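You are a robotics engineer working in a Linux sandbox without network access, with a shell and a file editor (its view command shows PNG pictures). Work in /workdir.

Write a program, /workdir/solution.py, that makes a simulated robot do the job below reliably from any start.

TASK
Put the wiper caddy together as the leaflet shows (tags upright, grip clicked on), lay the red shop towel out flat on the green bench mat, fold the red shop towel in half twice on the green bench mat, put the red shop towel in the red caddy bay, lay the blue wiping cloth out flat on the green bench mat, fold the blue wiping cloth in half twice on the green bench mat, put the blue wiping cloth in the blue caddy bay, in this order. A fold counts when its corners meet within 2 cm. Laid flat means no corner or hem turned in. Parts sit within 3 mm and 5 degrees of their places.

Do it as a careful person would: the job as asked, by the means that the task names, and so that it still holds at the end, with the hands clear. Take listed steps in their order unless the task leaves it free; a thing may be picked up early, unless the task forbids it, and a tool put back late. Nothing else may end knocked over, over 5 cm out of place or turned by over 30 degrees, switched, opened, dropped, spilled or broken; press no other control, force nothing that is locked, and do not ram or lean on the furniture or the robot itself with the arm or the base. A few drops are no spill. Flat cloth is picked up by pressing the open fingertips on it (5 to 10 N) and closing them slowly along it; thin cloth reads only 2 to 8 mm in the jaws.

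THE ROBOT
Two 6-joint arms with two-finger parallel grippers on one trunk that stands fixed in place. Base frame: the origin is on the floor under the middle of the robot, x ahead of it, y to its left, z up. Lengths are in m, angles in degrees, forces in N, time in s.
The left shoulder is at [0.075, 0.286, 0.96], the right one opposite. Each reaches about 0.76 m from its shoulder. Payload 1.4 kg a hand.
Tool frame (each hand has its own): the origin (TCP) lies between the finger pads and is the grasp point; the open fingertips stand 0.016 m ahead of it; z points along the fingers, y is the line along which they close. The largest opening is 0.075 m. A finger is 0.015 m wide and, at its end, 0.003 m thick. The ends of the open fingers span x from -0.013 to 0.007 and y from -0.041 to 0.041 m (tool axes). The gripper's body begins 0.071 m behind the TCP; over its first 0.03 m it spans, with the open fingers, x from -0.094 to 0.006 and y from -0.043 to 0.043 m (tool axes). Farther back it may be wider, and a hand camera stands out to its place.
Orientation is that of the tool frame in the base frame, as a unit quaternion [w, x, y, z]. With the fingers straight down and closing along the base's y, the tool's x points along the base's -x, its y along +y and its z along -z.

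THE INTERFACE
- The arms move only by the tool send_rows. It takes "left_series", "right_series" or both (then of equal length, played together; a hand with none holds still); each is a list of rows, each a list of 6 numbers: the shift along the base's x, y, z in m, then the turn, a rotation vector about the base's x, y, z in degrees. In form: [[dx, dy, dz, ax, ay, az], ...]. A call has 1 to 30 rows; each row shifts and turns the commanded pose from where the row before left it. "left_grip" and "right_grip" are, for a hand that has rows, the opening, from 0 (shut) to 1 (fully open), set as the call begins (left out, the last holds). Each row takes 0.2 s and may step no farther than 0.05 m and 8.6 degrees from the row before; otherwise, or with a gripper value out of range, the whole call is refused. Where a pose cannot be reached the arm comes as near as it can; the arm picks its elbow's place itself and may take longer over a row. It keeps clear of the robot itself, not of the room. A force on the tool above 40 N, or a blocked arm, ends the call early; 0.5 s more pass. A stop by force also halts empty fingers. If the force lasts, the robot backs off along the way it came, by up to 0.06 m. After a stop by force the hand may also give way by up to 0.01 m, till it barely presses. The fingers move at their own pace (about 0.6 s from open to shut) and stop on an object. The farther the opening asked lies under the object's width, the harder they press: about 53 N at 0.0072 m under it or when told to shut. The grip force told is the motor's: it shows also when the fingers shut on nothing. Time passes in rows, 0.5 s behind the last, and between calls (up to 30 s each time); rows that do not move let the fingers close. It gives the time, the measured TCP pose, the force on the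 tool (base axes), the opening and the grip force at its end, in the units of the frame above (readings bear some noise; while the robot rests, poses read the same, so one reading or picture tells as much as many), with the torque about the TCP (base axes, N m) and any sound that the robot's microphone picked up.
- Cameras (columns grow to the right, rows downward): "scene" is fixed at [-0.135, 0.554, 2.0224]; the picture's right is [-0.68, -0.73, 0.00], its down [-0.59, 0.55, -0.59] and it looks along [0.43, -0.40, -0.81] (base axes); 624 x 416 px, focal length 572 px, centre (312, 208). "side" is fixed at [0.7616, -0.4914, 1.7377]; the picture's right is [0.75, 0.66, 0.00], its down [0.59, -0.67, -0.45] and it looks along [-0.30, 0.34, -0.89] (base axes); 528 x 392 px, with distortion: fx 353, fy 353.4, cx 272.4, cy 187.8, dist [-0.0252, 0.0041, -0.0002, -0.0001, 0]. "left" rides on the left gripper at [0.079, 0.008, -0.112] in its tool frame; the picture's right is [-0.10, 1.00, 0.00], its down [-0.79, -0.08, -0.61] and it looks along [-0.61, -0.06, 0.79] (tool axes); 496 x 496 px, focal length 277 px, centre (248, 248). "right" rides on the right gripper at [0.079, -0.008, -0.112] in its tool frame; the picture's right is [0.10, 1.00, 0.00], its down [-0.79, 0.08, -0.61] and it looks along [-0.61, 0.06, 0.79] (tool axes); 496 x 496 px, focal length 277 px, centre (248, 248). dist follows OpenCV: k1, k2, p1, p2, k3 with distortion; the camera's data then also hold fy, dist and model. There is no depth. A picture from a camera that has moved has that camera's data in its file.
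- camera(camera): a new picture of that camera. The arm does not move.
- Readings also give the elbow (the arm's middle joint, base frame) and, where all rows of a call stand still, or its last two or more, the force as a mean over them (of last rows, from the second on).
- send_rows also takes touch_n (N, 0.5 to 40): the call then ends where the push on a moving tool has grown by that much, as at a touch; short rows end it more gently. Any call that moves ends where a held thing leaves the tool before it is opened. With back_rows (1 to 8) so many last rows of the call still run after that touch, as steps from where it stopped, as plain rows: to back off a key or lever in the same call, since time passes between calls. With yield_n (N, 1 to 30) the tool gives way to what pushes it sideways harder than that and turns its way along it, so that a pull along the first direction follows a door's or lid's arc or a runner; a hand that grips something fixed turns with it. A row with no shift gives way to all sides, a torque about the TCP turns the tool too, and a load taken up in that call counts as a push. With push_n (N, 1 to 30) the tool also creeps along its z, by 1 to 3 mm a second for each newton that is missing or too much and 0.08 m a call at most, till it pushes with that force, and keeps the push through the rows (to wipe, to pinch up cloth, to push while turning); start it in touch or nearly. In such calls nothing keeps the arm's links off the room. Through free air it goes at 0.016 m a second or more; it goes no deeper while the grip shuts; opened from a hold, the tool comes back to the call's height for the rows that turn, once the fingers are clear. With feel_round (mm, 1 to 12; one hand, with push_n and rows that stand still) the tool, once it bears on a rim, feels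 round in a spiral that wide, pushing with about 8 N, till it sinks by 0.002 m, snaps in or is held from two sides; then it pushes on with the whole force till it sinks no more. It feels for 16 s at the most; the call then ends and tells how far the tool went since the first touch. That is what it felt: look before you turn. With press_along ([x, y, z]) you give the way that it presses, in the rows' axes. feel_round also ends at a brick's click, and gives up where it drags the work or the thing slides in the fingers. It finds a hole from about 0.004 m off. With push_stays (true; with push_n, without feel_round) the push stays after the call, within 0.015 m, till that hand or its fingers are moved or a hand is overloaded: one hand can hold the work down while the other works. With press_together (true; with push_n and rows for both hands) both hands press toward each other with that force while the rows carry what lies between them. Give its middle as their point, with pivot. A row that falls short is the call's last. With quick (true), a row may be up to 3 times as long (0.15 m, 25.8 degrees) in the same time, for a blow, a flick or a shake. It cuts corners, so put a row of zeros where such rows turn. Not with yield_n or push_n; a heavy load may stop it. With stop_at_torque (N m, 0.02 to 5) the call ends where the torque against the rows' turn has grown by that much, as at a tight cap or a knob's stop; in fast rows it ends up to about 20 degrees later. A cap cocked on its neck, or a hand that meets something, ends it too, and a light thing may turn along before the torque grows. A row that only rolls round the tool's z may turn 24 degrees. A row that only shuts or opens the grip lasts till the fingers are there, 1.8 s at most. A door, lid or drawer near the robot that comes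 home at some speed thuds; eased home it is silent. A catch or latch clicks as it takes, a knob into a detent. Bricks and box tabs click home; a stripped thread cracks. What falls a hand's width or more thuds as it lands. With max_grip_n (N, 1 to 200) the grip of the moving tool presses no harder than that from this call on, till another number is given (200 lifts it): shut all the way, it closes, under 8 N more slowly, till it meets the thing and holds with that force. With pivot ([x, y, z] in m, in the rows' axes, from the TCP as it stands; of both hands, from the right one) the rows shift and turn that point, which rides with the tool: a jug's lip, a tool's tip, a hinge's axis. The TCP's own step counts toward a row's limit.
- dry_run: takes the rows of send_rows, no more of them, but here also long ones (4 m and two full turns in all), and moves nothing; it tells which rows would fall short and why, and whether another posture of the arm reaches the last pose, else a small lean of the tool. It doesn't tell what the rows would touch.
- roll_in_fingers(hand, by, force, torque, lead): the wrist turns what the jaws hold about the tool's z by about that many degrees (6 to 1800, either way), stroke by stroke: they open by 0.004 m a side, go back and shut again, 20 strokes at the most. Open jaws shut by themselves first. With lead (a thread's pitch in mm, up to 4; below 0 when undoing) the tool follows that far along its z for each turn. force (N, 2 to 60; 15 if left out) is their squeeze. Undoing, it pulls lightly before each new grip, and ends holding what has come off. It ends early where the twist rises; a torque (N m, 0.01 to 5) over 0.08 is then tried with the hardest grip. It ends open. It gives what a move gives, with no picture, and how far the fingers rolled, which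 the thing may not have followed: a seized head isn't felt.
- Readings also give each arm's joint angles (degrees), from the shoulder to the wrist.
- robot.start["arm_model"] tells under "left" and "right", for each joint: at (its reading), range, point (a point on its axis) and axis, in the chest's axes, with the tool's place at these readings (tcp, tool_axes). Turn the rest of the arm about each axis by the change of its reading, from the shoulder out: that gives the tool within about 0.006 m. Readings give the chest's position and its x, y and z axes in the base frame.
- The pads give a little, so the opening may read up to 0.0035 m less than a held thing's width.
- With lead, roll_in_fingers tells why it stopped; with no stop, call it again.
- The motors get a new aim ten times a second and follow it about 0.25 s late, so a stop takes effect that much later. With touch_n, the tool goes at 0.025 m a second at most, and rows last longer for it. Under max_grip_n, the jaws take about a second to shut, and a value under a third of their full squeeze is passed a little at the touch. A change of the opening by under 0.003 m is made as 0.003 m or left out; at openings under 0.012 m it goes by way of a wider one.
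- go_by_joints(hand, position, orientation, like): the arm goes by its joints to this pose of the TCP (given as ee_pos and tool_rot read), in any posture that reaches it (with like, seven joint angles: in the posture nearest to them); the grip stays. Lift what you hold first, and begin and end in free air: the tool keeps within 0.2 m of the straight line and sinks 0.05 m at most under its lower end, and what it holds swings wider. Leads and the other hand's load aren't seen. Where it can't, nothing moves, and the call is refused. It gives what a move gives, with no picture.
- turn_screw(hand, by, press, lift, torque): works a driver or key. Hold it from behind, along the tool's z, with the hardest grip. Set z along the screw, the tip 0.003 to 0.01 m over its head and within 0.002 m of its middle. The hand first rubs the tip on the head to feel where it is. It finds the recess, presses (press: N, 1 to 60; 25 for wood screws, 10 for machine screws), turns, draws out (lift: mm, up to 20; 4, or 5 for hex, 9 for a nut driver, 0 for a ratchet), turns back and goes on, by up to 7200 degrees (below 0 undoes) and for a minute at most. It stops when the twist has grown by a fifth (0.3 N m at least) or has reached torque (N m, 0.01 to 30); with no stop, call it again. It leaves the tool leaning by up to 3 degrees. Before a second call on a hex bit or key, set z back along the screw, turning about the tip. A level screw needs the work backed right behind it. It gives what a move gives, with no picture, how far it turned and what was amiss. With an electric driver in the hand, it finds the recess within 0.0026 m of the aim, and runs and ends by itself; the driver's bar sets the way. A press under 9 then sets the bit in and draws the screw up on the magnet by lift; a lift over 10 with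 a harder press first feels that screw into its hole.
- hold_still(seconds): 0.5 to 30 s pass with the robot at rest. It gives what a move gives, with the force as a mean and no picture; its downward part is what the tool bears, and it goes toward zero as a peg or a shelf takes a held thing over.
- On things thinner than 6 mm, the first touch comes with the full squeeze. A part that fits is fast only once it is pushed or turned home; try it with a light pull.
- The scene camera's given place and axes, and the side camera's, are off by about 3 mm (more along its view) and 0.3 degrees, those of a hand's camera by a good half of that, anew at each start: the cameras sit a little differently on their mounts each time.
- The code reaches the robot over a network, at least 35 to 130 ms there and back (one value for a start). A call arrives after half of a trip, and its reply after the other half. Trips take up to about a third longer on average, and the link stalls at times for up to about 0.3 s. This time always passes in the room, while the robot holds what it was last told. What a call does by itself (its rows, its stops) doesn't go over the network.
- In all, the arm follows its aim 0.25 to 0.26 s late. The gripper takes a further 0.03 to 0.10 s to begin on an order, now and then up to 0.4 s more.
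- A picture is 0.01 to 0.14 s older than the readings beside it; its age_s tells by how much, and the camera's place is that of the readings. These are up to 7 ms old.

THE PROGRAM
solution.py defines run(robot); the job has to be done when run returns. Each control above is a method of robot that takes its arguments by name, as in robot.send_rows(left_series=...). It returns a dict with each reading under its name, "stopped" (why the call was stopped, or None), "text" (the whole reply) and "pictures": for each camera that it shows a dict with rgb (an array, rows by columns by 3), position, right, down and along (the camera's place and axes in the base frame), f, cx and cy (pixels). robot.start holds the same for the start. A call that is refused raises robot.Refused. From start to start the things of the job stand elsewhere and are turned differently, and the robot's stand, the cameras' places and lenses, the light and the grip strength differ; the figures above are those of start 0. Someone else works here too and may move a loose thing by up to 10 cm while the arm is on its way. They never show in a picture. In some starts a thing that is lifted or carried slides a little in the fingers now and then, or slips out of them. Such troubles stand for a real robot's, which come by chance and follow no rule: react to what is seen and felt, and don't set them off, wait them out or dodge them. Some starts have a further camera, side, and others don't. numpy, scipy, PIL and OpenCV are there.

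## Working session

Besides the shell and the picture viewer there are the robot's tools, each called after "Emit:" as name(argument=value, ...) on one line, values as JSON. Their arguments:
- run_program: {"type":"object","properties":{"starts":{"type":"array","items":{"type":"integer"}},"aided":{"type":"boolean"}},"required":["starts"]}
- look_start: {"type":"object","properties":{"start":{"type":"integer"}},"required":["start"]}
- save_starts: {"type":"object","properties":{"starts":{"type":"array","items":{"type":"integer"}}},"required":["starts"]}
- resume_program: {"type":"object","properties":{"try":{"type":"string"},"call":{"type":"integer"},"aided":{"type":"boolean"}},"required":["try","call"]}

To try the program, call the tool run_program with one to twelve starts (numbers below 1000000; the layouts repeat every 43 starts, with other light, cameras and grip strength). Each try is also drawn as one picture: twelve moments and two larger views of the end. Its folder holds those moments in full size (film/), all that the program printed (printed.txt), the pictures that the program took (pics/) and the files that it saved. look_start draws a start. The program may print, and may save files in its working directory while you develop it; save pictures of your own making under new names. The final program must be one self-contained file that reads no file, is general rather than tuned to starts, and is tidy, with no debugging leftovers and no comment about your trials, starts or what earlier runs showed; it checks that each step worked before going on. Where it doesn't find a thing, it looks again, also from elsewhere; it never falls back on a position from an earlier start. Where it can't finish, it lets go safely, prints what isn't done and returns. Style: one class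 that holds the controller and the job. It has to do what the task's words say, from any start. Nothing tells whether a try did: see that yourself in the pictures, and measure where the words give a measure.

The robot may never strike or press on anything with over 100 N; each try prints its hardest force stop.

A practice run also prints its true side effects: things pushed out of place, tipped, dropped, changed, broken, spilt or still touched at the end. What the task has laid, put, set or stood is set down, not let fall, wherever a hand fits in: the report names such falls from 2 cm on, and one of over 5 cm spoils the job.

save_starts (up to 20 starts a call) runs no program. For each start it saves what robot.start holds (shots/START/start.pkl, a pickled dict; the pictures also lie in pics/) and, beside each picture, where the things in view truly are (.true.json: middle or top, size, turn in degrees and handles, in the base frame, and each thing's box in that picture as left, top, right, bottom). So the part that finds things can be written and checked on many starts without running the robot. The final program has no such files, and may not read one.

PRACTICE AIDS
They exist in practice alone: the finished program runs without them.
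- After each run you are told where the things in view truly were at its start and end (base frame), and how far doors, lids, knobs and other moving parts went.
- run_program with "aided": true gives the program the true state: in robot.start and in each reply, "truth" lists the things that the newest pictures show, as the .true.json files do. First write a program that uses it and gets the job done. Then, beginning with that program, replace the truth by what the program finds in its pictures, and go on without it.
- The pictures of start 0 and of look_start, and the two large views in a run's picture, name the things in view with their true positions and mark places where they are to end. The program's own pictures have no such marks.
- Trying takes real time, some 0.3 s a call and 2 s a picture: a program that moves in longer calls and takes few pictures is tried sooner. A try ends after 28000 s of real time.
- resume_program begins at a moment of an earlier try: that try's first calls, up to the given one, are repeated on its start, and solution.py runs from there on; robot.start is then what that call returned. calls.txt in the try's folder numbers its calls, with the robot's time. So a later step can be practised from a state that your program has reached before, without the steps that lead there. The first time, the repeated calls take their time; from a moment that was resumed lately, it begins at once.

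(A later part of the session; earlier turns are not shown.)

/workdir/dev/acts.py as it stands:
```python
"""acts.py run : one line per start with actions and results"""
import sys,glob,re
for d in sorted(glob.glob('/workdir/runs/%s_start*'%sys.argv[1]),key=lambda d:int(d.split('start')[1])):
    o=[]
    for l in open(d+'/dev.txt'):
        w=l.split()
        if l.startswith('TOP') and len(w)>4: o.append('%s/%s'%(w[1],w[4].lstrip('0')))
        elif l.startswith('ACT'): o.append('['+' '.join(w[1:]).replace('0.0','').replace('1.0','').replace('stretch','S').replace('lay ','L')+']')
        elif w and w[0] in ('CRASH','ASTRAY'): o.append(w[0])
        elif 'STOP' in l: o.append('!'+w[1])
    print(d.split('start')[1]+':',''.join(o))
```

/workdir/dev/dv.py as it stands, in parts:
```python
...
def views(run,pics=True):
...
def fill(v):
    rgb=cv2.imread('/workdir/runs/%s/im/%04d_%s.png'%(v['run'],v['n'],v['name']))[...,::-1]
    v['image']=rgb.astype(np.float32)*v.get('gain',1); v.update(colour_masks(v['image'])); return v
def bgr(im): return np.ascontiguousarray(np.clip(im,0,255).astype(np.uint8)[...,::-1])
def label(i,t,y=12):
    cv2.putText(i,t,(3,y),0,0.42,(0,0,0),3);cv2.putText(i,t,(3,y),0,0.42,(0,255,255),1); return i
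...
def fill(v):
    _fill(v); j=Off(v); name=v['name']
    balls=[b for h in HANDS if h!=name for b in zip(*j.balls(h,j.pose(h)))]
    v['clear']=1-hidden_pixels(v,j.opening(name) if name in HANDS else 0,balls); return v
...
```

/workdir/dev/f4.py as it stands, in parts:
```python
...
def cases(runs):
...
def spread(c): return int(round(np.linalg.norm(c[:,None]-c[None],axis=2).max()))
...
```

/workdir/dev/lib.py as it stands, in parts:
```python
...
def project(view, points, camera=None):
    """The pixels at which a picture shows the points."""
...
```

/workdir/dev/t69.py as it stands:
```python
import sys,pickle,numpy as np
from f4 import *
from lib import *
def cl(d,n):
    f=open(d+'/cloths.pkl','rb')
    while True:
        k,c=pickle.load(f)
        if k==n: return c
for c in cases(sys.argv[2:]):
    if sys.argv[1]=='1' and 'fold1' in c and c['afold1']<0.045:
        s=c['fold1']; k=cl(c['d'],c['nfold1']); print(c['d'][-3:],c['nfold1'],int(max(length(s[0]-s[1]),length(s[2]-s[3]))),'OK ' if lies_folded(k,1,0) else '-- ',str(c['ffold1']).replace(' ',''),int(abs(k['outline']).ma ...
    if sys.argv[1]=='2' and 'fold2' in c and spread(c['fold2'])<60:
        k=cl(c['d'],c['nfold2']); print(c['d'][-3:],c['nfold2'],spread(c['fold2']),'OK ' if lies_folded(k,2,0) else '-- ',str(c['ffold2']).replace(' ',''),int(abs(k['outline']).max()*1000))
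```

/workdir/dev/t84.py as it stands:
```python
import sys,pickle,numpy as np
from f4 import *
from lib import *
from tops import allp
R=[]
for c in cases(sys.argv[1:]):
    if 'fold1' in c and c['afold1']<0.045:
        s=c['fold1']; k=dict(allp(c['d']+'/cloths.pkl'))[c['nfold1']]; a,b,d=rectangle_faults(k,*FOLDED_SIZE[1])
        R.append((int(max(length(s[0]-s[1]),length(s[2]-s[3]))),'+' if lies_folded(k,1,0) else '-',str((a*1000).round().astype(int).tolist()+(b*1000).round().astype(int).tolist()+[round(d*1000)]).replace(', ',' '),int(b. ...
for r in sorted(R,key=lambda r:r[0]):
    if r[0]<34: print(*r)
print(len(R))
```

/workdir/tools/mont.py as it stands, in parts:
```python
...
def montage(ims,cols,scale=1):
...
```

Emit:
run_program(starts=[344,345,346,347,349,352,360,361,362,363,365,371], aided=true)

```text
start 344: the program ran to its end; ended at 706 s after 429 calls; force stops 0; side effects: none; picture: runs/064_start344/film.png
truly, at the start (base frame, m): divider middle [0.343, -0.488, 0.788], turned -26.0 degrees; red tag middle [0.505, -0.484, 0.781], turned -14.0 degrees; blue tag middle [0.684, -0.457, 0.781], turned 1.0 degrees; carry grip middle [0.725, -0.234, 0.753], turned 82.0 degrees; red shop towel middle [0.385, 0.367, 0.757], its own corners [[0.421, 0.393, 0.741], [0.484, 0.347, 0.751], [0.322, 0.344, 0.741], [0.343, 0.448, 0.748]], 26% lying open; green bench mat top [0.425, 0.0, 0.742], turned -90.0 degrees; red caddy bay top [0.368, -0.305, 0.744], turned -90.0 degrees; blue wiping cloth middle [0.598, 0.36, 0.759], its own corners [[0.52, 0.364, 0.741], [0.518, 0.301, 0.741], [0.587, 0.279, 0.753], [0.63, 0.467, 0.741]], 23% lying open; blue caddy bay top [0.562, -0.305, 0.744], turned -90.0 degrees; divider stand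 middle [0.343, -0.488, 0.753], turned -26.0 degrees; first tag stand middle [0.505, -0.484, 0.753], turned -14.0 degrees; wiper caddy middle [0.465, -0.301, 0.765], turned -90.0 degrees
truly, at the end (base frame, m): divider middle [0.343, -0.488, 0.788], turned -26.0 degrees; red tag middle [0.505, -0.484, 0.781], turned -14.0 degrees; blue tag middle [0.684, -0.457, 0.781], turned 1.0 degrees; carry grip middle [0.725, -0.234, 0.753], turned 82.0 degrees; red shop towel middle [0.365, -0.298, 0.749], its own corners [[0.297, -0.23, 0.748], [0.305, -0.233, 0.751], [0.301, -0.235, 0.745], [0.304, -0.228, 0.746]], 27% lying open; green bench mat top [0.425, 0.0, 0.742], turned -90.0 degrees; red caddy bay top [0.368, -0.305, 0.744], turned -90.0 degrees; blue wiping cloth middle [0.564, -0.285, 0.749], its own corners [[0.503, -0.215, 0.746], [0.505, -0.219, 0.745], [0.502, -0.217, 0.755], [0.502, -0.216, 0.753]], 26% lying open; blue caddy bay top [0.562, -0.305, 0.744], turned -90.0 degrees; wiper caddy middle [0.465, -0.301, 0.765], turned -90.0 degrees; first tag stand middle [0.505, -0.484, 0.753], turned -14.0 degrees; second tag stand middle [0.684, -0.457, 0.753], turned 1.0 degrees; divider stand middle [0.343, -0.488, 0.753], turned -26.0 degrees; leaflet middle [0.744, 0.055, 0.873], turned -86.0 degrees

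start 345: the program ran to its end; ended at 610 s after 372 calls; force stops 3, the hardest at 40 N; side effects: none; picture: runs/064_start345/film.png
truly, at the start (base frame, m): divider middle [0.368, -0.459, 0.788], turned -1.0 degrees; red tag middle [0.524, -0.501, 0.781], turned 30.0 degrees; blue tag middle [0.659, -0.488, 0.781], turned -4.0 degrees; carry grip middle [0.763, -0.277, 0.753], turned 112.0 degrees; red shop towel middle [0.36, 0.344, 0.76], its own corners [[0.394, 0.365, 0.741], [0.454, 0.318, 0.752], [0.294, 0.315, 0.741], [0.316, 0.417, 0.741]], 24% lying open; green bench mat top [0.425, 0.0, 0.742], turned -90.0 degrees; red caddy bay top [0.368, -0.305, 0.744], turned -90.0 degrees; blue wiping cloth middle [0.564, 0.319, 0.759], its own corners [[0.501, 0.311, 0.741], [0.533, 0.231, 0.744], [0.567, 0.224, 0.75], [0.559, 0.442, 0.741]], 22% lying open; blue caddy bay top [0.562, -0.305, 0.744], turned -90.0 degrees; divider stand middle [0.368, -0.459, 0.753], turned -1.0 degrees; first tag stand middle [0.524, -0.501, 0.753], turned 30.0 degrees; wiper caddy middle [0.465, -0.301, 0.765], turned -90.0 degrees; return spring middle [0.435, -0.853, 0.746], turned -90.0 degrees; second tag stand middle [0.659, -0.488, 0.753], turned -4.0 degrees
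truly, at the end (base frame, m): divider middle [0.368, -0.459, 0.788], turned -1.0 degrees; red tag middle [0.524, -0.501, 0.781], turned 30.0 degrees; blue tag middle [0.659, -0.488, 0.781], turned -4.0 degrees; carry grip middle [0.763, -0.277, 0.753], turned 112.0 degrees; red shop towel middle [0.364, -0.291, 0.75], its own corners [[0.298, -0.22, 0.748], [0.311, -0.28, 0.789], [0.296, -0.228, 0.748], [0.302, -0.221, 0.747]], 26% lying open; green bench mat top [0.425, 0.0, 0.742], turned -90.0 degrees; red caddy bay top [0.368, -0.305, 0.744], turned -90.0 degrees; blue wiping cloth middle [0.559, -0.294, 0.749], its own corners [[0.503, -0.221, 0.755], [0.5, -0.227, 0.745], [0.498, -0.227, 0.763], [0.517, -0.239, 0.76]], 27% lying open; blue caddy bay top [0.562, -0.305, 0.744], turned -90.0 degrees; wiper caddy middle [0.465, -0.301, 0.765], turned -90.0 degrees; divider stand middle [0.368, -0.459, 0.753], turned -1.0 degrees; first tag stand middle [0.524, -0.501, 0.753], turned 30.0 degrees; second tag stand middle [0.659, -0.488, 0.753], turned -4.0 degrees

start 346: the program ran to its end; ended at 537 s after 337 calls; force stops 1, the hardest at 40 N; side effects: none; picture: runs/064_start346/film.png
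truly, at the start (base frame, m): divider middle [0.369, -0.472, 0.788], turned 8.0 degrees; red tag middle [0.52, -0.451, 0.781], turned -5.0 degrees; blue tag middle [0.63, -0.497, 0.781], turned -30.0 degrees; carry grip middle [0.631, -0.025, 0.753], turned 78.0 degrees; red shop towel middle [0.363, 0.287, 0.758], its own corners [[0.396, 0.308, 0.741], [0.455, 0.256, 0.748], [0.286, 0.293, 0.741], [0.32, 0.357, 0.741]], 25% lying open; green bench mat top [0.425, 0.0, 0.742], turned -90.0 degrees; red caddy bay top [0.368, -0.305, 0.744], turned -90.0 degrees; blue wiping cloth middle [0.584, 0.342, 0.76], its own corners [[0.513, 0.322, 0.741], [0.56, 0.25, 0.741], [0.622, 0.306, 0.78], [0.595, 0.464, 0.741]], 24% lying open; blue caddy bay top [0.562, -0.305, 0.744], turned -90.0 degrees; divider stand middle [0.369, -0.472, 0.753], turned 8.0 degrees; wiper caddy middle [0.465, -0.301, 0.765], turned -90.0 degrees; first tag stand middle [0.52, -0.451, 0.753], turned -5.0 degrees; second tag stand middle [0.63, -0.497, 0.753], turned -30.0 degrees
truly, at the end (base frame, m): divider middle [0.369, -0.472, 0.788], turned 8.0 degrees; red tag middle [0.52, -0.451, 0.781], turned -5.0 degrees; blue tag middle [0.63, -0.497, 0.781], turned -30.0 degrees; carry grip middle [0.631, -0.025, 0.753], turned 78.0 degrees; red shop towel middle [0.364, -0.288, 0.751], its own corners [[0.306, -0.216, 0.746], [0.307, -0.223, 0.745], [0.294, -0.228, 0.755], [0.308, -0.216, 0.751]], 26% lying open; green bench mat top [0.425, 0.0, 0.742], turned -90.0 degrees; red caddy bay top [0.368, -0.305, 0.744], turned -90.0 degrees; blue wiping cloth middle [0.559, -0.289, 0.749], its own corners [[0.499, -0.217, 0.747], [0.503, -0.217, 0.748], [0.495, -0.221, 0.757], [0.5, -0.223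, 0.745]], 26% lying open; blue caddy bay top [0.562, -0.305, 0.744], turned -90.0 degrees; wiper caddy middle [0.465, -0.301, 0.765], turned -90.0 degrees; first tag stand middle [0.52, -0.451, 0.753], turned -5.0 degrees; divider stand middle [0.369, -0.472, 0.753], turned 8.0 degrees; second tag stand middle [0.63, -0.497, 0.753], turned -30.0 degrees; leaflet middle [0.827, -0.129, 0.873], turned -83.0 degrees

start 347: the program ran to its end; ended at 642 s after 371 calls; force stops 0; side effects: none; picture: runs/064_start347/film.png
truly, at the start (base frame, m): divider middle [0.36, -0.461, 0.788], turned -4.0 degrees; red tag middle [0.521, -0.457, 0.781], turned -16.0 degrees; blue tag middle [0.749, -0.404, 0.781], turned 30.0 degrees; carry grip middle [0.669, -0.062, 0.753], turned 90.0 degrees; red shop towel middle [0.381, 0.362, 0.757], its own corners [[0.43, 0.372, 0.741], [0.438, 0.295, 0.744], [0.29, 0.392, 0.741], [0.349, 0.449, 0.745]], 25% lying open; green bench mat top [0.425, 0.0, 0.742], turned -90.0 degrees; red caddy bay top [0.368, -0.305, 0.744], turned -90.0 degrees; blue wiping cloth middle [0.616, 0.372, 0.757], its own corners [[0.545, 0.348, 0.741], [0.612, 0.284, 0.742], [0.605, 0.264, 0.768], [0.583, 0.48, 0.741]], 23% lying open; blue caddy bay top [0.562, -0.305, 0.744], turned -90.0 degrees; divider stand middle [0.36, -0.461, 0.753], turned -4.0 degrees; first tag stand middle [0.521, -0.457, 0.753], turned -16.0 degrees; wiper caddy middle [0.465, -0.301, 0.765], turned -90.0 degrees
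truly, at the end (base frame, m): divider middle [0.36, -0.461, 0.788], turned -4.0 degrees; red tag middle [0.521, -0.457, 0.781], turned -16.0 degrees; blue tag middle [0.749, -0.404, 0.781], turned 30.0 degrees; carry grip middle [0.669, -0.062, 0.753], turned 90.0 degrees; red shop towel middle [0.441, 0.005, 0.744], its own corners [[0.308, -0.138, 0.743], [0.299, 0.138, 0.75], [0.575, 0.146, 0.743], [0.561, -0.128, 0.744]], 97% lying open; green bench mat top [0.425, 0.0, 0.742], turned -90.0 degrees; red caddy bay top [0.368, -0.305, 0.744], turned -90.0 degrees; blue wiping cloth middle [0.549, -0.278, 0.75], its own corners [[0.479, -0.211, 0.748], [0.475, -0.237, 0.752], [0.481, -0.212, 0.758], [0.488, -0.209, 0.752]], 27% lying open; blue caddy bay top [0.562, -0.305, 0.744], turned -90.0 degrees; divider stand middle [0.36, -0.461, 0.753], turned -4.0 degrees; wiper caddy middle [0.465, -0.301, 0.765], turned -90.0 degrees; first tag stand middle [0.521, -0.457, 0.753], turned -16.0 degrees

start 349: the program ran to its end; ended at 658 s after 368 calls; force stops 0; side effects: none; picture: runs/064_start349/film.png
truly, at the start (base frame, m): divider middle [0.345, -0.498, 0.788], turned -18.0 degrees; red tag middle [0.503, -0.491, 0.781], turned 26.0 degrees; blue tag middle [0.649, -0.48, 0.781], turned 24.0 degrees; carry grip middle [0.64, -0.113, 0.753], turned -71.0 degrees; red shop towel middle [0.369, 0.295, 0.758], its own corners [[0.407, 0.318, 0.741], [0.469, 0.277, 0.746], [0.279, 0.305, 0.741], [0.321, 0.371, 0.741]], 28% lying open; green bench mat top [0.425, 0.0, 0.742], turned -90.0 degrees; red caddy bay top [0.368, -0.305, 0.744], turned -90.0 degrees; blue wiping cloth middle [0.628, 0.333, 0.756], its own corners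 [[0.552, 0.291, 0.741], [0.594, 0.234, 0.763], [0.634, 0.239, 0.745], [0.624, 0.455, 0.741]], 23% lying open; blue caddy bay top [0.562, -0.305, 0.744], turned -90.0 degrees; divider stand middle [0.345, -0.498, 0.753], turned -18.0 degrees; first tag stand middle [0.503, -0.491, 0.753], turned 26.0 degrees; wiper caddy middle [0.465, -0.301, 0.765], turned -90.0 degrees
truly, at the end (base frame, m): divider middle [0.345, -0.498, 0.788], turned -18.0 degrees; red tag middle [0.503, -0.491, 0.781], turned 26.0 degrees; blue tag middle [0.649, -0.48, 0.781], turned 24.0 degrees; carry grip middle [0.64, -0.113, 0.753], turned -71.0 degrees; red shop towel middle [0.491, 0.022, 0.747], its own corners [[0.575, -0.134, 0.743], [0.372, -0.069, 0.768], [0.428, 0.161, 0.743], [0.592, 0.112, 0.749]], 74% lying open; green bench mat top [0.425, 0.0, 0.742], turned -90.0 degrees; red caddy bay top [0.368, -0.305, 0.744], turned -90.0 degrees; blue wiping cloth middle [0.554, -0.28, 0.75], its own corners [[0.49, -0.209, 0.746], [0.495, -0.212, 0.748], [0.488, -0.213, 0.756], [0.479, -0.247, 0.756]], 28% lying open; blue caddy bay top [0.562, -0.305, 0.744], turned -90.0 degrees; divider stand middle [0.345, -0.498, 0.753], turned -18.0 degrees; wiper caddy middle [0.465, -0.301, 0.765], turned -90.0 degrees; first tag stand middle [0.503, -0.491, 0.753], turned 26.0 degrees; leaflet middle [0.796, 0.03, 0.873], turned -93.0 degrees

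start 352: the program ran to its end; ended at 652 s after 351 calls; force stops 0; side effects: none; picture: runs/064_start352/film.png
truly, at the start (base frame, m): divider middle [0.316, -0.516, 0.788], turned 8.0 degrees; red tag middle [0.477, -0.509, 0.781], turned 0.0 degrees; blue tag middle [0.571, -0.541, 0.781], turned 6.0 degrees; carry grip middle [0.58, -0.158, 0.753], turned 60.0 degrees; red shop towel middle [0.347, 0.328, 0.757], its own corners [[0.381, 0.34, 0.742], [0.442, 0.296, 0.762], [0.252, 0.266, 0.741], [0.276, 0.393, 0.742]], 28% lying open; green bench mat top [0.375, -0.05, 0.742], turned -90.0 degrees; red caddy bay top [0.318, -0.355, 0.744], turned -90.0 degrees; blue wiping cloth middle [0.556, 0.261, 0.759], its own corners [[0.481, 0.242, 0.741], [0.541, 0.163, 0.741], [0.58, 0.223, 0.791], [0.52, 0.379, 0.741]], 25% lying open; blue caddy bay top [0.512, -0.355, 0.744], turned -90.0 degrees; divider stand middle [0.316, -0.516, 0.753], turned 8.0 degrees; wiper caddy middle [0.415, -0.351, 0.765], turned -90.0 degrees; first tag stand middle [0.477, -0.509, 0.753], turned 0.0 degrees; second tag stand middle [0.571, -0.541, 0.753], turned 6.0 degrees
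truly, at the end (base frame, m): divider middle [0.316, -0.516, 0.788], turned 8.0 degrees; red tag middle [0.477, -0.509, 0.781], turned 0.0 degrees; blue tag middle [0.571, -0.541, 0.781], turned 6.0 degrees; carry grip middle [0.58, -0.158, 0.753], turned 60.0 degrees; red shop towel middle [0.351, -0.038, 0.747], its own corners [[0.46, 0.08, 0.743], [0.49, -0.154, 0.746], [0.254, -0.187, 0.745], [0.252, 0.072, 0.743]], 79% lying open; green bench mat top [0.375, -0.05, 0.742], turned -90.0 degrees; red caddy bay top [0.318, -0.355, 0.744], turned -90.0 degrees; blue wiping cloth middle [0.556, 0.261, 0.759], its own corners [[0.481, 0.242, 0.741], [0.541, 0.163, 0.741], [0.58, 0.223, 0.791], [0.52, 0.379, 0.741]], 25% lying open; blue caddy bay top [0.512, -0.355, 0.744], turned -90.0 degrees; wiper caddy middle [0.415, -0.351, 0.765], turned -90.0 degrees

start 360: the program ran to its end; ended at 552 s after 329 calls; force stops 0; side effects: none; picture: runs/064_start360/film.png
truly, at the start (base frame, m): divider middle [0.347, -0.5, 0.788], turned -6.0 degrees; red tag middle [0.522, -0.461, 0.781], turned -8.0 degrees; blue tag middle [0.747, -0.422, 0.781], turned -24.0 degrees; carry grip middle [0.632, -0.074, 0.753], turned -98.0 degrees; red shop towel middle [0.388, 0.307, 0.761], its own corners [[0.415, 0.32, 0.741], [0.474, 0.269, 0.751], [0.316, 0.315, 0.741], [0.346, 0.376, 0.742]], 25% lying open; green bench mat top [0.425, 0.0, 0.742], turned -90.0 degrees; red caddy bay top [0.368, -0.305, 0.744], turned -90.0 degrees; blue wiping cloth middle [0.578, 0.328, 0.762], its own corners [[0.511, 0.318, 0.741], [0.573, 0.254, 0.744], [0.602, 0.239, 0.741], [0.564, 0.438, 0.741]], 21% lying open; blue caddy bay top [0.562, -0.305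, 0.744], turned -90.0 degrees; divider stand middle [0.347, -0.5, 0.753], turned -6.0 degrees; first tag stand middle [0.522, -0.461, 0.753], turned -8.0 degrees; wiper caddy middle [0.465, -0.301, 0.765], turned -90.0 degrees
truly, at the end (base frame, m): divider middle [0.347, -0.5, 0.788], turned -6.0 degrees; red tag middle [0.522, -0.461, 0.781], turned -8.0 degrees; blue tag middle [0.747, -0.422, 0.781], turned -24.0 degrees; carry grip middle [0.632, -0.074, 0.753], turned -98.0 degrees; red shop towel middle [0.365, -0.293, 0.751], its own corners [[0.3, -0.223, 0.753], [0.315, -0.231, 0.754], [0.31, -0.231, 0.745], [0.31, -0.231, 0.757]], 26% lying open; green bench mat top [0.425, 0.0, 0.742], turned -90.0 degrees; red caddy bay top [0.368, -0.305, 0.744], turned -90.0 degrees; blue wiping cloth middle [0.561, -0.295, 0.749], its own corners [[0.498, -0.225, 0.749], [0.499, -0.231, 0.746], [0.499, -0.228, 0.752], [0.497, -0.226, 0.75]], 26% lying open; blue caddy bay top [0.562, -0.305, 0.744], turned -90.0 degrees; wiper caddy middle [0.465, -0.301, 0.765], turned -90.0 degrees; first tag stand middle [0.522, -0.461, 0.753], turned -8.0 degrees; divider stand middle [0.347, -0.5, 0.753], turned -6.0 degrees; second tag stand middle [0.747, -0.422, 0.753], turned -24.0 degrees

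start 361: the program ran to its end; ended at 657 s after 372 calls; force stops 0; side effects: none; picture: runs/064_start361/film.png
truly, at the start (base frame, m): divider middle [0.376, -0.501, 0.788], turned -17.0 degrees; red tag middle [0.531, -0.478, 0.781], turned 6.0 degrees; blue tag middle [0.7, -0.463, 0.781], turned 10.0 degrees; carry grip middle [0.645, -0.106, 0.753], turned -87.0 degrees; red shop towel middle [0.342, 0.254, 0.758], its own corners [[0.38, 0.272, 0.741], [0.436, 0.223, 0.749], [0.245, 0.226, 0.741], [0.275, 0.318, 0.744]], 26% lying open; green bench mat top [0.425, 0.0, 0.742], turned -90.0 degrees; red caddy bay top [0.368, -0.305, 0.744], turned -90.0 degrees; blue wiping cloth middle [0.619, 0.35, 0.759], its own corners [[0.548, 0.334, 0.741], [0.597, 0.254, 0.741], [0.64, 0.32, 0.79], [0.618, 0.489, 0.741]], 27% lying open; blue caddy bay top [0.562, -0.305, 0.744], turned -90.0 degrees; divider stand middle [0.376, -0.501, 0.753], turned -17.0 degrees; wiper caddy middle [0.465, -0.301, 0.765], turned -90.0 degrees; first tag stand middle [0.531, -0.478, 0.753], turned 6.0 degrees
truly, at the end (base frame, m): divider middle [0.376, -0.501, 0.788], turned -17.0 degrees; red tag middle [0.531, -0.478, 0.781], turned 6.0 degrees; blue tag middle [0.7, -0.463, 0.781], turned 10.0 degrees; carry grip middle [0.645, -0.106, 0.753], turned -87.0 degrees; red shop towel middle [0.496, 0.036, 0.753], its own corners [[0.461, 0.03, 0.745], [0.569, -0.083, 0.745], [0.392, -0.015, 0.743], [0.396, 0.08, 0.743]], 39% lying open; green bench mat top [0.425, 0.0, 0.742], turned -90.0 degrees; red caddy bay top [0.368, -0.305, 0.744], turned -90.0 degrees; blue wiping cloth middle [0.563, -0.302, 0.748], its own corners [[0.505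, -0.227, 0.747], [0.508, -0.23, 0.746], [0.499, -0.238, 0.747], [0.506, -0.23, 0.749]], 26% lying open; blue caddy bay top [0.562, -0.305, 0.744], turned -90.0 degrees; divider stand middle [0.376, -0.501, 0.753], turned -17.0 degrees; wiper caddy middle [0.465, -0.301, 0.765], turned -90.0 degrees; first tag stand middle [0.531, -0.478, 0.753], turned 6.0 degrees; leaflet middle [0.811, -0.045, 0.873], turned -97.0 degrees

start 362: the program ran to its end; ended at 714 s after 449 calls; force stops 1, the hardest at 40 N; side effects: none; picture: runs/064_start362/film.png
truly, at the start (base frame, m): divider middle [0.362, -0.498, 0.788], turned -31.0 degrees; red tag middle [0.521, -0.488, 0.781], turned -33.0 degrees; blue tag middle [0.64, -0.473, 0.781], turned 18.0 degrees; carry grip middle [0.648, -0.059, 0.753], turned -90.0 degrees; red shop towel middle [0.395, 0.256, 0.758], its own corners [[0.43, 0.291, 0.741], [0.494, 0.235, 0.744], [0.296, 0.227, 0.741], [0.336, 0.323, 0.745]], 26% lying open; green bench mat top [0.425, 0.0, 0.742], turned -90.0 degrees; red caddy bay top [0.368, -0.305, 0.744], turned -90.0 degrees; blue wiping cloth middle [0.618, 0.336, 0.76], its own corners [[0.556, 0.306, 0.741], [0.622, 0.258, 0.741], [0.618, 0.234, 0.741], [0.581, 0.462, 0.741]], 27% lying open; blue caddy bay top [0.562, -0.305, 0.744], turned -90.0 degrees; divider stand middle [0.362, -0.498, 0.753], turned -31.0 degrees; first tag stand middle [0.521, -0.488, 0.753], turned -33.0 degrees; wiper caddy middle [0.465, -0.301, 0.765], turned -90.0 degrees
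truly, at the end (base frame, m): divider middle [0.362, -0.498, 0.788], turned -31.0 degrees; red tag middle [0.521, -0.488, 0.781], turned -33.0 degrees; blue tag middle [0.64, -0.473, 0.781], turned 18.0 degrees; carry grip middle [0.648, -0.059, 0.753], turned -90.0 degrees; red shop towel middle [0.368, -0.291, 0.748], its own corners [[0.304, -0.223, 0.751], [0.305, -0.221, 0.753], [0.307, -0.226, 0.754], [0.303, -0.23, 0.745]], 26% lying open; green bench mat top [0.425, 0.0, 0.742], turned -90.0 degrees; red caddy bay top [0.368, -0.305, 0.744], turned -90.0 degrees; blue wiping cloth middle [0.565, -0.297, 0.749], its own corners [[0.496, -0.23, 0.747], [0.505, -0.231, 0.747], [0.502, -0.236, 0.745], [0.509, -0.231, 0.751]], 26% lying open; blue caddy bay top [0.562, -0.305, 0.744], turned -90.0 degrees; wiper caddy middle [0.465, -0.301, 0.765], turned -90.0 degrees; first tag stand middle [0.521, -0.488, 0.753], turned -33.0 degrees; second tag stand middle [0.64, -0.473, 0.753], turned 18.0 degrees; divider stand middle [0.362, -0.498, 0.753], turned -31.0 degrees

start 363: the program ran to its end; ended at 654 s after 344 calls; force stops 1, the hardest at 40 N; side effects: none; picture: runs/064_start363/film.png
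truly, at the start (base frame, m): divider middle [0.359, -0.495, 0.788], turned -15.0 degrees; red tag middle [0.511, -0.503, 0.781], turned 9.0 degrees; blue tag middle [0.621, -0.5, 0.781], turned -18.0 degrees; carry grip middle [0.723, -0.252, 0.753], turned 149.0 degrees; red shop towel middle [0.368, 0.379, 0.76], its own corners [[0.397, 0.371, 0.741], [0.423, 0.304, 0.751], [0.291, 0.421, 0.741], [0.366, 0.458, 0.741]], 23% lying open; green bench mat top [0.425, 0.0, 0.742], turned -90.0 degrees; red caddy bay top [0.368, -0.305, 0.744], turned -90.0 degrees; blue wiping cloth middle [0.607, 0.29, 0.761], its own corners [[0.536, 0.251, 0.741], [0.594, 0.199, 0.741], [0.589, 0.2, 0.749], [0.591, 0.415, 0.741]], 25% lying open; blue caddy bay top [0.562, -0.305, 0.744], turned -90.0 degrees; divider stand middle [0.359, -0.495, 0.753], turned -15.0 degrees; first tag stand middle [0.511, -0.503, 0.753], turned 9.0 degrees; wiper caddy middle [0.465, -0.301, 0.765], turned -90.0 degrees; second tag stand middle [0.621, -0.5, 0.753], turned -18.0 degrees
truly, at the end (base frame, m): divider middle [0.359, -0.495, 0.788], turned -15.0 degrees; red tag middle [0.511, -0.503, 0.781], turned 9.0 degrees; blue tag middle [0.621, -0.5, 0.781], turned -18.0 degrees; carry grip middle [0.723, -0.252, 0.753], turned 149.0 degrees; red shop towel middle [0.368, 0.379, 0.76], its own corners [[0.397, 0.371, 0.741], [0.423, 0.304, 0.751], [0.291, 0.421, 0.741], [0.366, 0.458, 0.741]], 23% lying open; green bench mat top [0.425, 0.0, 0.742], turned -90.0 degrees; red caddy bay top [0.368, -0.305, 0.744], turned -90.0 degrees; blue wiping cloth middle [0.465, -0.026, 0.747], its own corners [[0.353, -0.165, 0.743], [0.347, 0.102, 0.743], [0.553, 0.116, 0.746], [0.558, -0.148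, 0.743]], 78% lying open; blue caddy bay top [0.562, -0.305, 0.744], turned -90.0 degrees; divider stand middle [0.359, -0.495, 0.753], turned -15.0 degrees; wiper caddy middle [0.465, -0.301, 0.765], turned -90.0 degrees; first tag stand middle [0.511, -0.503, 0.753], turned 9.0 degrees; leaflet middle [0.753, 0.069, 0.873], turned -98.0 degrees; second tag stand middle [0.621, -0.5, 0.753], turned -18.0 degrees

start 365: the program ran to its end; ended at 646 s after 371 calls; force stops 0; side effects: none; picture: runs/064_start365/film.png
truly, at the start (base frame, m): divider middle [0.361, -0.483, 0.788], turned 2.0 degrees; red tag middle [0.528, -0.46, 0.781], turned 3.0 degrees; blue tag middle [0.497, -0.539, 0.781], turned 24.0 degrees; carry grip middle [0.667, -0.129, 0.753], turned 82.0 degrees; red shop towel middle [0.335, 0.342, 0.76], its own corners [[0.377, 0.363, 0.741], [0.421, 0.295, 0.749], [0.246, 0.35, 0.741], [0.299, 0.415, 0.741]], 29% lying open; green bench mat top [0.425, 0.0, 0.742], turned -90.0 degrees; red caddy bay top [0.368, -0.305, 0.744], turned -90.0 degrees; blue wiping cloth middle [0.563, 0.36, 0.765], its own corners [[0.504, 0.358, 0.741], [0.537, 0.272, 0.748], [0.594, 0.306, 0.741], [0.555, 0.475, 0.741]], 19% lying open; blue caddy bay top [0.562, -0.305, 0.744], turned -90.0 degrees; divider stand middle [0.361, -0.483, 0.753], turned 2.0 degrees; second tag stand middle [0.497, -0.539, 0.753], turned 24.0 degrees; wiper caddy middle [0.465, -0.301, 0.765], turned -90.0 degrees; first tag stand middle [0.528, -0.46, 0.753], turned 3.0 degrees
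truly, at the end (base frame, m): divider middle [0.361, -0.483, 0.788], turned 2.0 degrees; red tag middle [0.528, -0.46, 0.781], turned 3.0 degrees; blue tag middle [0.497, -0.539, 0.781], turned 24.0 degrees; carry grip middle [0.667, -0.129, 0.753], turned 82.0 degrees; red shop towel middle [0.497, -0.003, 0.749], its own corners [[0.576, -0.113, 0.767], [0.406, -0.12, 0.743], [0.423, 0.104, 0.743], [0.6, 0.107, 0.752]], 63% lying open; green bench mat top [0.425, 0.0, 0.742], turned -90.0 degrees; red caddy bay top [0.368, -0.305, 0.744], turned -90.0 degrees; blue wiping cloth middle [0.56, -0.284, 0.75], its own corners [[0.497, -0.209, 0.76], [0.503, -0.224, 0.751], [0.503, -0.232, 0.768], [0.499, -0.21, 0.745]], 27% lying open; blue caddy bay top [0.562, -0.305, 0.744], turned -90.0 degrees; wiper caddy middle [0.465, -0.301, 0.765], turned -90.0 degrees

start 371: the program ran to its end; ended at 643 s after 795 calls; force stops 0; side effects: none; picture: runs/064_start371/film.png
truly, at the start (base frame, m): divider middle [0.371, -0.497, 0.788], turned -25.0 degrees; red tag middle [0.515, -0.464, 0.781], turned -2.0 degrees; blue tag middle [0.68, -0.476, 0.781], turned -14.0 degrees; carry grip middle [0.677, -0.101, 0.753], turned -100.0 degrees; red shop towel middle [0.338, 0.356, 0.758], its own corners [[0.393, 0.379, 0.741], [0.424, 0.295, 0.751], [0.246, 0.38, 0.741], [0.332, 0.419, 0.742]], 27% lying open; green bench mat top [0.425, 0.0, 0.742], turned -90.0 degrees; red caddy bay top [0.368, -0.305, 0.744], turned -90.0 degrees; blue wiping cloth middle [0.549, 0.264, 0.76], its own corners [[0.476, 0.243, 0.741], [0.535, 0.172, 0.741], [0.575, 0.201, 0.77], [0.541, 0.395, 0.741]], 25% lying open; blue caddy bay top [0.562,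 -0.305, 0.744], turned -90.0 degrees; divider stand middle [0.371, -0.497, 0.753], turned -25.0 degrees; first tag stand middle [0.515, -0.464, 0.753], turned -2.0 degrees; wiper caddy middle [0.465, -0.301, 0.765], turned -90.0 degrees
truly, at the end (base frame, m): divider middle [0.371, -0.497, 0.788], turned -25.0 degrees; red tag middle [0.515, -0.464, 0.781], turned -2.0 degrees; blue tag middle [0.68, -0.476, 0.781], turned -14.0 degrees; carry grip middle [0.677, -0.101, 0.753], turned -100.0 degrees; red shop towel middle [0.338, 0.356, 0.758], its own corners [[0.393, 0.379, 0.741], [0.424, 0.295, 0.751], [0.246, 0.38, 0.741], [0.332, 0.419, 0.742]], 27% lying open; green bench mat top [0.425, 0.0, 0.742], turned -90.0 degrees; red caddy bay top [0.368, -0.305, 0.744], turned -90.0 degrees; blue wiping cloth middle [0.371, -0.007, 0.75], its own corners [[0.479, -0.121, 0.751], [0.257, -0.01, 0.757], [0.25, 0.076, 0.749], [0.456, 0.099, 0.743]], 52% lying open; blue caddy bay top [0.562, -0.305, 0.744], turned -90.0 degrees; wiper caddy middle [0.465, -0.301, 0.765], turned -90.0 degrees; leaflet middle [0.839, -0.046, 0.873], turned -90.0 degrees; first tag stand middle [0.515, -0.464, 0.753], turned -2.0 degrees; divider stand middle [0.371, -0.497, 0.753], turned -25.0 degrees
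```

```bash
cd /workdir; python3 dev/acts.py 064 | cut -c1-400; python3 dev/f4.py 064; cd dev; python3 t69.py 2 064; python3 t84.py 064
```

```text
344: [red]28/.2640/.28[L1]55/.38[L-1]71/.41[L1]89/.71[S -1]97/.81[S 1]105/.82[L-1]118/.84[S 1]126/.92[S -1]133/.95[P -1]140/.99[fold1]152/.52[fold2]193/.27[stow][blue]219/.23231/.37[L1]253/.62[L-1]267/.85[S 1]276/.99[fold1]288/.52[fold2]322/.46[L-1]336/.83[S 1]345/1.0[fold1]357/.5[fold2]407/.28[stow]
345: [blue]30/.2242/.32[L1]ASTRAY61/.66[L-1]75/.69[L1]91/.8[S -1]101/.98[C 1]112/.83[S -1]122/.99[S 1]ASTRAY133/1.0[fold1]!follow!follow145/.5[fold2]187/.26[stow][red]211/.24223/.28[L1]242/.38[L-1]255/.72[L1]277/.76[S -1]287/.97[S 1]296/.99[fold1]!follow308/.51[fold2]350/.26[stow]
346: [red]28/.2540/.25[L-1]57/.44[L1]72/.7[S -1]82/.93[S 1]91/.98[C -1]101/.79[S 1]110/.99[S -1]120/.99[fold1]!follow132/.52[fold2]173/.27[stow][blue]199/.24211/.28[L-1]227/.49[L1]244/.82[C -1]253/.79[S 1]262/.99[fold1]274/.52[fold2]315/.26[stow]
347: [blue]30/.2342/.28[L-1]62/.27[L-1]76/.44[L1]92/.62[L-1]106/.86[S 1]115/1.0[fold1]127/.51[fold2]162/.46[L-1]176/.79[S 1]185/.99[S -1]195/1.0[fold1]207/.53[fold2]248/.27[stow][red]272/.25284/.37[L-1]299/.44[L1]317/.67[L-1]331/.79[L1]345/.76[L1]361/.8[S -1]371/.97
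349: [blue]30/.2342/.19[L-1]55/.24[L-1]72/.34[L-1]85/.34[L1]101/.55[L-1]113/.63[L-1]!pinch!pinch131/.68[L1]147/.8[S -1]157/.9[S 1]166/.9[P 1]176/.94[L-1]192/.83[S 1]199/.96[S -1]206/.99[P -1]215/.99[fold1]227/.51[fold2]268/.27[stow][red]292/.28304/.28[L-1]317/.32[L1]334/.58[L-1]!unpinch352/.68[L1]368/.74
352: [red]30/.2842/.31[L-1]55/.28[L1]70/.36[L1]85/.34[L1]100/.29[L1]114/.29[L-1]127/.34[L1]142/.46[L-1]156/.63[L1]171/.75[L1]187/.77[L-1]203/.74[L1]218/.8[S -1]226/.98[fold1]238/.5[fold2]276/.26[L-1]288/.5[L1]300/.64[L-1]!unpinch314/.71[L1]329/.71[S -1]337/.79[L-1]!unpinch351/.79
360: [red]28/.2540/.25[L-1]53/.41[L1]70/.42[L-1]84/.61[L1]99/.8[L-1]113/.85[S 1]122/.98[fold1]134/.5[fold2]175/.26[stow][blue]201/.21213/.34[L1]230/.47[L-1]244/.84[S 1]253/.98[fold1]265/.52[fold2]307/.26[stow]
361: [blue]30/.2742/.36[L-1]57/.47[L1]74/.8[S -1]84/.96[S 1]93/.99[C 1]104/.82[S -1]114/.98[fold1]126/.51[fold2]167/.26[L-1]179/.55[L-1]191/.61[L1]207/.45[L-1]221/.48[L1]237/.66[S -1]247/.89[S 1]256/.96[P 1]266/.96[fold1]278/.52[fold2]319/.26[stow][red]345/.23357/.23[L1]372/.39
362: [red]28/.2640/.28[L-1]55/.43[L1]73/.66[L-1]88/.87[S 1]97/.93[C -1]106/.79[S 1]!slide113/.81[S -1]121/.91[P 1]128/.96[P -1]135/.97[C 1]146/.83[S -1]156/1.0[fold1]168/.52[fold2]212/.25[stow][blue]238/.27250/.36[L-1]!unpinch273/.47[L1]291/.78[C -1]301/.75[L-1]315/.8[S 1]323/.87[S -1]331/.94[P -1]338/.98[fold1]350/.53[fold2]393/.53[fold2]427/.25[stow]
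363: [blue]30/.2542/.3[L1]56/.42[L-1]68/.36[L1]82/.3[L-1]96/.58[L-1]110/.66[L1]125/.78[L-1]139/.82[L-1]152/.73[L1]166/.81[C -1]176/.76[C 1]187/.78[S -1]197/.99[fold1]!follow209/.49[fold2]250/.27[L-1]266/.41[L1]!unpinch292/.44[L-1]305/.71[L1]!unpinch323/.75[C -1]333/.74[C 1]344/.78
365: [blue]30/.1942/.26[L1]55/.52[L-1]68/.76[L1]84/.83[C -1]94/.79[S 1]101/.99[S -1]109/1.0[fold1]121/.51[fold2]155/.48[L1 T]!unpinch172/.5[L-1]189/.65[L1]204/.73[L-1]218/.9[S 1]225/.95[C -1]235/.82[S 1]244/1.0[S -1]254/1.0[fold1]266/.52[fold2]307/.27[stow][red]333/.29345/.38[L-1]357/.41[L1]371/.63
371: [blue]30/.2542/.39[L1]58/.7[L-1]70/.53[L-1]!follow[held down]!put_down!let_go!survey!whole_cloth!whole_cloth!whole_cloth!whole_cloth!whole_cloth!whole_cloth93/.52[L-1]!hover!let_go!survey!whole_cloth!whole_cloth!whole_cloth!whole_cloth!whole_cloth!whole_cloth111/.52[L-1]!hover!let_go!survey!whole_cloth!whole_cloth!whole_cloth!whole_cloth!whole_cloth!whole_cloth129/.52[L-1]!hover!let_go!survey
344 193 F1 top-bot R   1, -1,  3 L   0, -3,  1 | F2 12 	   4, -2, 3   6,  3, 4  -6,  2, 4  -4, -2, 6 | bay 9	 -2, -4, 5   2,  4, 6  -6,  2, 8   2, -2,11
344 407 F1 top-bot R   4,  1,  1 L   2,  3,  0 | F2 14 	   4, -2, 3   2,  1, 5  -2,  3, 9  -8, -1,10 | bay 11	  2, -2, 5   0,  2, 6   0,  0,13   0,  0,15
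345 187 F1 top-bot R  -3,  3,  1 L -13, 11,  1 | F2 30 	   0,  0, 3   0,  5, 8  22,-14,16  -3,  0,15 | bay 26	 -2,  0, 5   2,  6,15  16,-12,20  -4,  0,23
345 350 F1 top-bot R   0,  0,  2 L   2, -3, 16 | F2 21 	  -2, -5, 4   2,  3, 4  -2,  3, 5   2, -3,24 | bay 74	 -4, -4, 8   2,  4, 7  -2,  4, 8  11,-56,49
346 173 F1 top-bot R   0,  2,  5 L  -1,  2,  4 | F2 16 	   3, -2, 3   2,  2, 4  -2,  4, 4 -12, -4, 8 | bay 19	  0, -4, 5   0,  4, 6   2,  4,11 -12, -8,15
346 315 F1 top-bot R   1,  3,  2 L  -2,  3,  6 | F2 12 	   0, -4, 3   0,  0, 5   2,  2, 6  -6,  0,13 | bay 13	  0, -4, 5   0,  2, 7   4,  2, 8  -4, -2,17
347 248 F1 top-bot R   2, -2,  1 L   0, -4,  5 | F2 31 	   1, -2, 3  10,  6, 4  -1,  2, 9  -5,-22, 8 | bay 31	 -1,  0, 8   8,  2,12   1,  0,18  -5,-26,12
349 268 F1 top-bot R   0, -2,  2 L   0, -6,  8 | F2 30 	   6,  0, 3   8,  2, 4  -6,  0, 6 -12,-16,19 | bay 41	  1,  4, 6   6,  0, 8  -1,  0,16 -10,-34,16
352 276 F1 top-bot R  -4, 12, 11 L -12,  4,  2 | F2 26 	  -8,-17, 3   2,  0,10   6,  4,10  -2,  0,16 
360 175 F1 top-bot R   5,  0,  5 L   1, -2,  6 | F2 23 	   2,  0, 3  10, -4,11 -12,  6, 8  -2,  0,14 | bay 17	  0,  0, 5   5,  0,14 -10,  8,13   0,  0,17
360 307 F1 top-bot R   2,  4,  3 L   2,  1,  1 | F2 7 	  -2, -3, 4   0,  2, 7   0,  1, 9   0, -1,10 | bay 7	  0, -4, 6   0,  2, 9  -2,  1,10   0, -1,12
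361 167 F1 top-bot R  -9,-14, -4 L  -3, -3,  0 | F2 16 	  -3, -5, 4  10, -1,12   0,  2,11   0,  1,13 
361 319 F1 top-bot R  -1,  0,  1 L  -2,  2,  1 | F2 13 	  -1, -9, 4   8,  1, 4   0,  1, 4   0, -1, 6 | bay 13	 -6, -8, 7   2,  0, 6   0,  3, 7   0,  0, 9
362 212 F1 top-bot R   2,  5, 11 L  -1,  0,  5 | F2 10 	   0, -2, 3   0,  2, 9  -2,  2,11   0, -2,12 | bay 12	 -2, -6, 5   0,  2,11   0,  4,13   2, -2,14
362 427 F1 top-bot R   2, -2,  3 L  -2, -5,  1 | F2 10 	   2, -2, 3   4,  2, 5  -6,  2, 4  -2, -2, 7 | bay 14	 -2, -5, 5   2,  0, 7  -8,  1, 7   6,  0,11
363 250 F1 top-bot R  -1,  2,  2 L -26, 28,  1 | F2 34 	   4, -9, 6  -4, 19, 4  20, -3,14 -14,  3,15 
365 307 F1 top-bot R   4,  4,  6 L   1, -1, 15 | F2 18 	   3, -1, 3   3,  0, 4  -3,  3, 5  -4,  0,20 | bay 32	 -2,  7, 5  -4,  8,20   2, -7,11   2,-15,28
344 193 12 OK  [[142,136,134,132],[2,2,6,0],5] 152
344 407 14 OK  [[147,139,137,132],[5,7,4,1],5] 151
345 187 30 OK  [[140,140,137,130],[4,4,5,4],3] 153
345 350 21 OK  [[133,137,137,129],[3,1,7,2],5] 153
346 173 16 OK  [[143,140,137,132],[5,8,4,1],6] 156
346 315 12 OK  [[136,136,137,131],[1,4,5,2],4] 153
347 248 31 OK  [[143,140,136,137],[4,6,2,8],6] 157
349 268 30 OK  [[145,131,133,135],[9,5,2,3],7] 151
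352 276 26 --  [[142,138,130,127],[5,12,5,4],9] 153
360 175 23 OK  [[142,138,134,132],[6,3,5,4],4] 153
360 307 7 OK  [[137,142,136,130],[4,4,6,2],4] 150
361 167 16 --  [[136,137,140,127],[2,7,5,11],8] 152
361 319 13 OK  [[138,138,135,129],[1,2,6,0],4] 153
362 212 10 OK  [[134,141,137,130],[2,5,6,3],4] 150
362 427 10 --  [[145,143,131,122],[4,5,7,7],6] 150
363 250 34 --  [[138,151,135,132],[7,8,7,0],5] 152
365 307 18 OK  [[139,135,136,129],[6,2,4,1],4] 154
3 + [3 6 3 4 1 3 5 2 4] 11 12
3 + [0 5 2 4 0 3 3 1 6] 7 
3 + [1 4 4 2 0 3 4 2 5] 8 13
4 + [2 6 1 6 2 4 3 0 4] 9 
4 + [3 8 2 5 2 5 5 1 6] 12 14
5 + [2 6 3 1 1 3 7 2 5] 12 16
5 + [3 6 0 4 0 3 4 1 5] 8 7
5 + [4 8 3 6 1 5 5 2 3] 11 10
6 + [4 7 2 5 1 3 2 5 3] 11 31
7 + [3 7 -1 1 3 5 4 0 6] 12 12
7 + [1 4 2 5 1 3 4 4 4] 12 23
10 + [0 7 1 1 0 6 5 0 6] 11 30
12 + [4 5 -1 6 2 3 4 1 4] 10 10
15 + [3 9 2 5 1 3 5 0 5] 9 
15 + [2 6 2 4 3 3 9 0 6] 15 18
16 + [1 5 1 0 1 4 6 1 6] 12 21
16 + [-2 1 5 4 3 7 9 1 7] 20 26
17 + [2 5 -2 0 1 7 5 0 6] 13 30
17 + [3 5 -2 6 2 3 6 1 5] 11 16
20
```

```bash
cd /workdir; awk '/^7[0-9] |^8[0-4] |^PINCH width|ACT held/' runs/064_start371/dev.txt | cut -c1-330 | sed -n 3,22p; cd dev; cat > t85.py <<'EOF'
from tops import *
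from f4 import cases,spread
T=[]; cache={}
for c in cases(sys.argv[1:]):
    if 'bay' in c:
        run=c['d'].split('/')[-1]
        if run not in cache: cache={run:views(run,False)}
        V=cache[run]; q=c['bay'].mean(0)/1000
        n=next(i for i in sorted(V) if i>c['nfold2']+15 and V[i]['name']=='right' and V[i]['tool'][0][2]>0.2 and V[i]['tool'][0][1]<-0.2)
        v=V[n]; fill(v); p=project(v,q+[0.035,-0.035,0]); h=65
        im=cv2.resize(cv2.getRectSubPix(bgr(v['image']*1.3),(2*h,2*h),tuple(map(float,p))),(260,260),interpolation=cv2.INTER_CUBIC)
        T.append((spread(c['bay']),label(im,'%s/%d %d'%(run[-3:],n,spread(c['bay'])))))
cv2.imwrite('/workdir/v/a.png',montage([t[1] for t in sorted(T,key=lambda t:-t[0])],5))
EOF
python3 t85.py 064
```

```text
70 look right support 179 innov [ 0.2 -0.7 -0.1] [-0.07 -0.05  0.03] caddy [  40.  -304.6] 0.05
71 hover 16r 8s t=132 | l [-152.5, -54.2, 39.5] e[0.8, 1.2, 3.4] F[-0.6, 0.3, 0.4] op 35.8/0 | r [54.0, -72.1, 40.9] e[-0.0, -0.8, 3.5] F[-2.0, -0.6, 0.8] op 35.8/0 {'max_grip_n': 200} 
72 press 8r 9s t=135 | l [-153.0, -57.1, 25.4] e[-2.1, -2.1, 27.3] F[0.3, 1.1, 9.8] op 35.8/0 | r [55.8, -72.5, 18.6] e[6.4, 10.1, 27.3] F[-0.3, -0.1, 6.3] op 35.8/0  
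73 nip 1r 20s t=140 | l [-154.4, -66.1, 25.0] e[-3.6, -11.2, 26.8] F[-0.4, -0.9, 8.2] op 5.8/7 | r [58.9, -71.7, 19.1] e[9.4, 10.9, 27.6] F[-0.5, 0.4, 6.3] op 3.2/12  
74 pinch 4r 8s t=142 | l [-157.5, -53.7, 49.9] e[-2.8, 2.7, -2.0] F[-1.1, 1.7, 0.0] op 1.9/51 | r [54.2, -72.7, 50.0] e[0.0, -1.1, -3.4] F[0.0, 0.2, -1.0] op 2.9/10  
75 follow 16r 6s t=143 | l [-120.4, -26.3, 98.0] e[-178.6, -136.7, -213.5] F[-1.8, 0.4, 0.1] op 1.9/51 | r [54.1, -79.9, 101.2] e[-0.3, 28.0, -206.8] F[1.5, 0.7, -0.6] op 2.9/11  STOP None
ACT held down
76 put_down 6r 2s t=144 | l [-119.9, -25.9, 98.1] e[2.1, -2.3, 72.6] F[0.2, -0.1, -0.3] op 1.9/51 | r [53.7, -79.6, 100.7] e[-0.2, 3.5, 76.2] F[0.5, -0.1, -0.1] op 2.9/11  STOP stopped in row 1 (left hand): the arm was blocked (arm near the other arm); the commanded pose is now the measured one
77 let_go 1r 3s t=145 | l [-120.0, -26.0, 98.1] e[-0.1, -0.1, 0.0] F[-0.7, 0.0, 0.3] op 29.8/0 | r [53.7, -79.4, 100.8] e[-0.1, 0.2, 0.1] F[0.3, -0.2, 0.4] op 29.8/0  
78 let_go 3r 1s t=146 | l [-120.8, -25.2, 97.4] e[-0.8, -3.0, -78.7] F[0.5, -0.5, -1.3] op 29.8/0 | r [53.2, -79.3, 100.9] e[-0.6, 2.8, -77.1] F[-0.1, -1.2, 0.0] op 29.8/0  STOP stopped in row 1 (left hand): the arm was blocked (arm near the other arm); the commanded pose is now the measured one
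79 survey 14r 1s t=146 | l [-121.3, -25.0, 97.2] e[6.5, -156.9, -231.1] F[0.3, 0.5, 0.2] op 0.0/40 | r [52.9, -79.1, 100.8] e[179.9, 52.5, -225.5] F[-0.3, -0.5, -0.2] op 0.0/39  STOP stopped in row 1 (left hand): the arm was blocked (arm near the other arm); the commanded pose is now the measured one
80 look left support 120 innov [0.6 0.5 0.5] [-0.04 -0.23 -0.11] caddy [  39.4 -304.6] 0.20
81 look right support 147 innov [ 0.5 -2.4  0.5] [-0.01 -0.25 -0.15] caddy [  39.8 -304. ] 0.04
82 whole_cloth 15r 1s t=148 | r [53.0, -80.3, 101.5] e[91.4, 26.2, -164.4] F[-0.2, -1.3, -0.6] op 0.0/39 | l [-121.2, -25.2, 97.7] e[50.4, -469.5, -151.7] F[0.6, 0.9, 0.6] op 0.0/39  STOP stopped in row 1 (left hand): the arm was blocked (arm near the other arm); the commanded pose is now the measured one
83 look right support 148 innov [ 0.4 -1.4 -0.4] [-0.02 -0.11 -0.  ] caddy [  39.8 -303.8] 0.02
84 whole_cloth 15r 1s t=149 | r [53.0, -80.5, 101.5] e[91.4, 26.1, -164.4] F[-0.2, -0.7, -1.4] op 0.0/39 | l [-121.2, -25.4, 97.8] e[50.3, -469.6, -151.6] F[0.2, -0.1, 0.6] op 0.0/39  STOP stopped in row 1 (left hand): the arm was blocked (arm near the other arm); the commanded pose is now the measured one
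```

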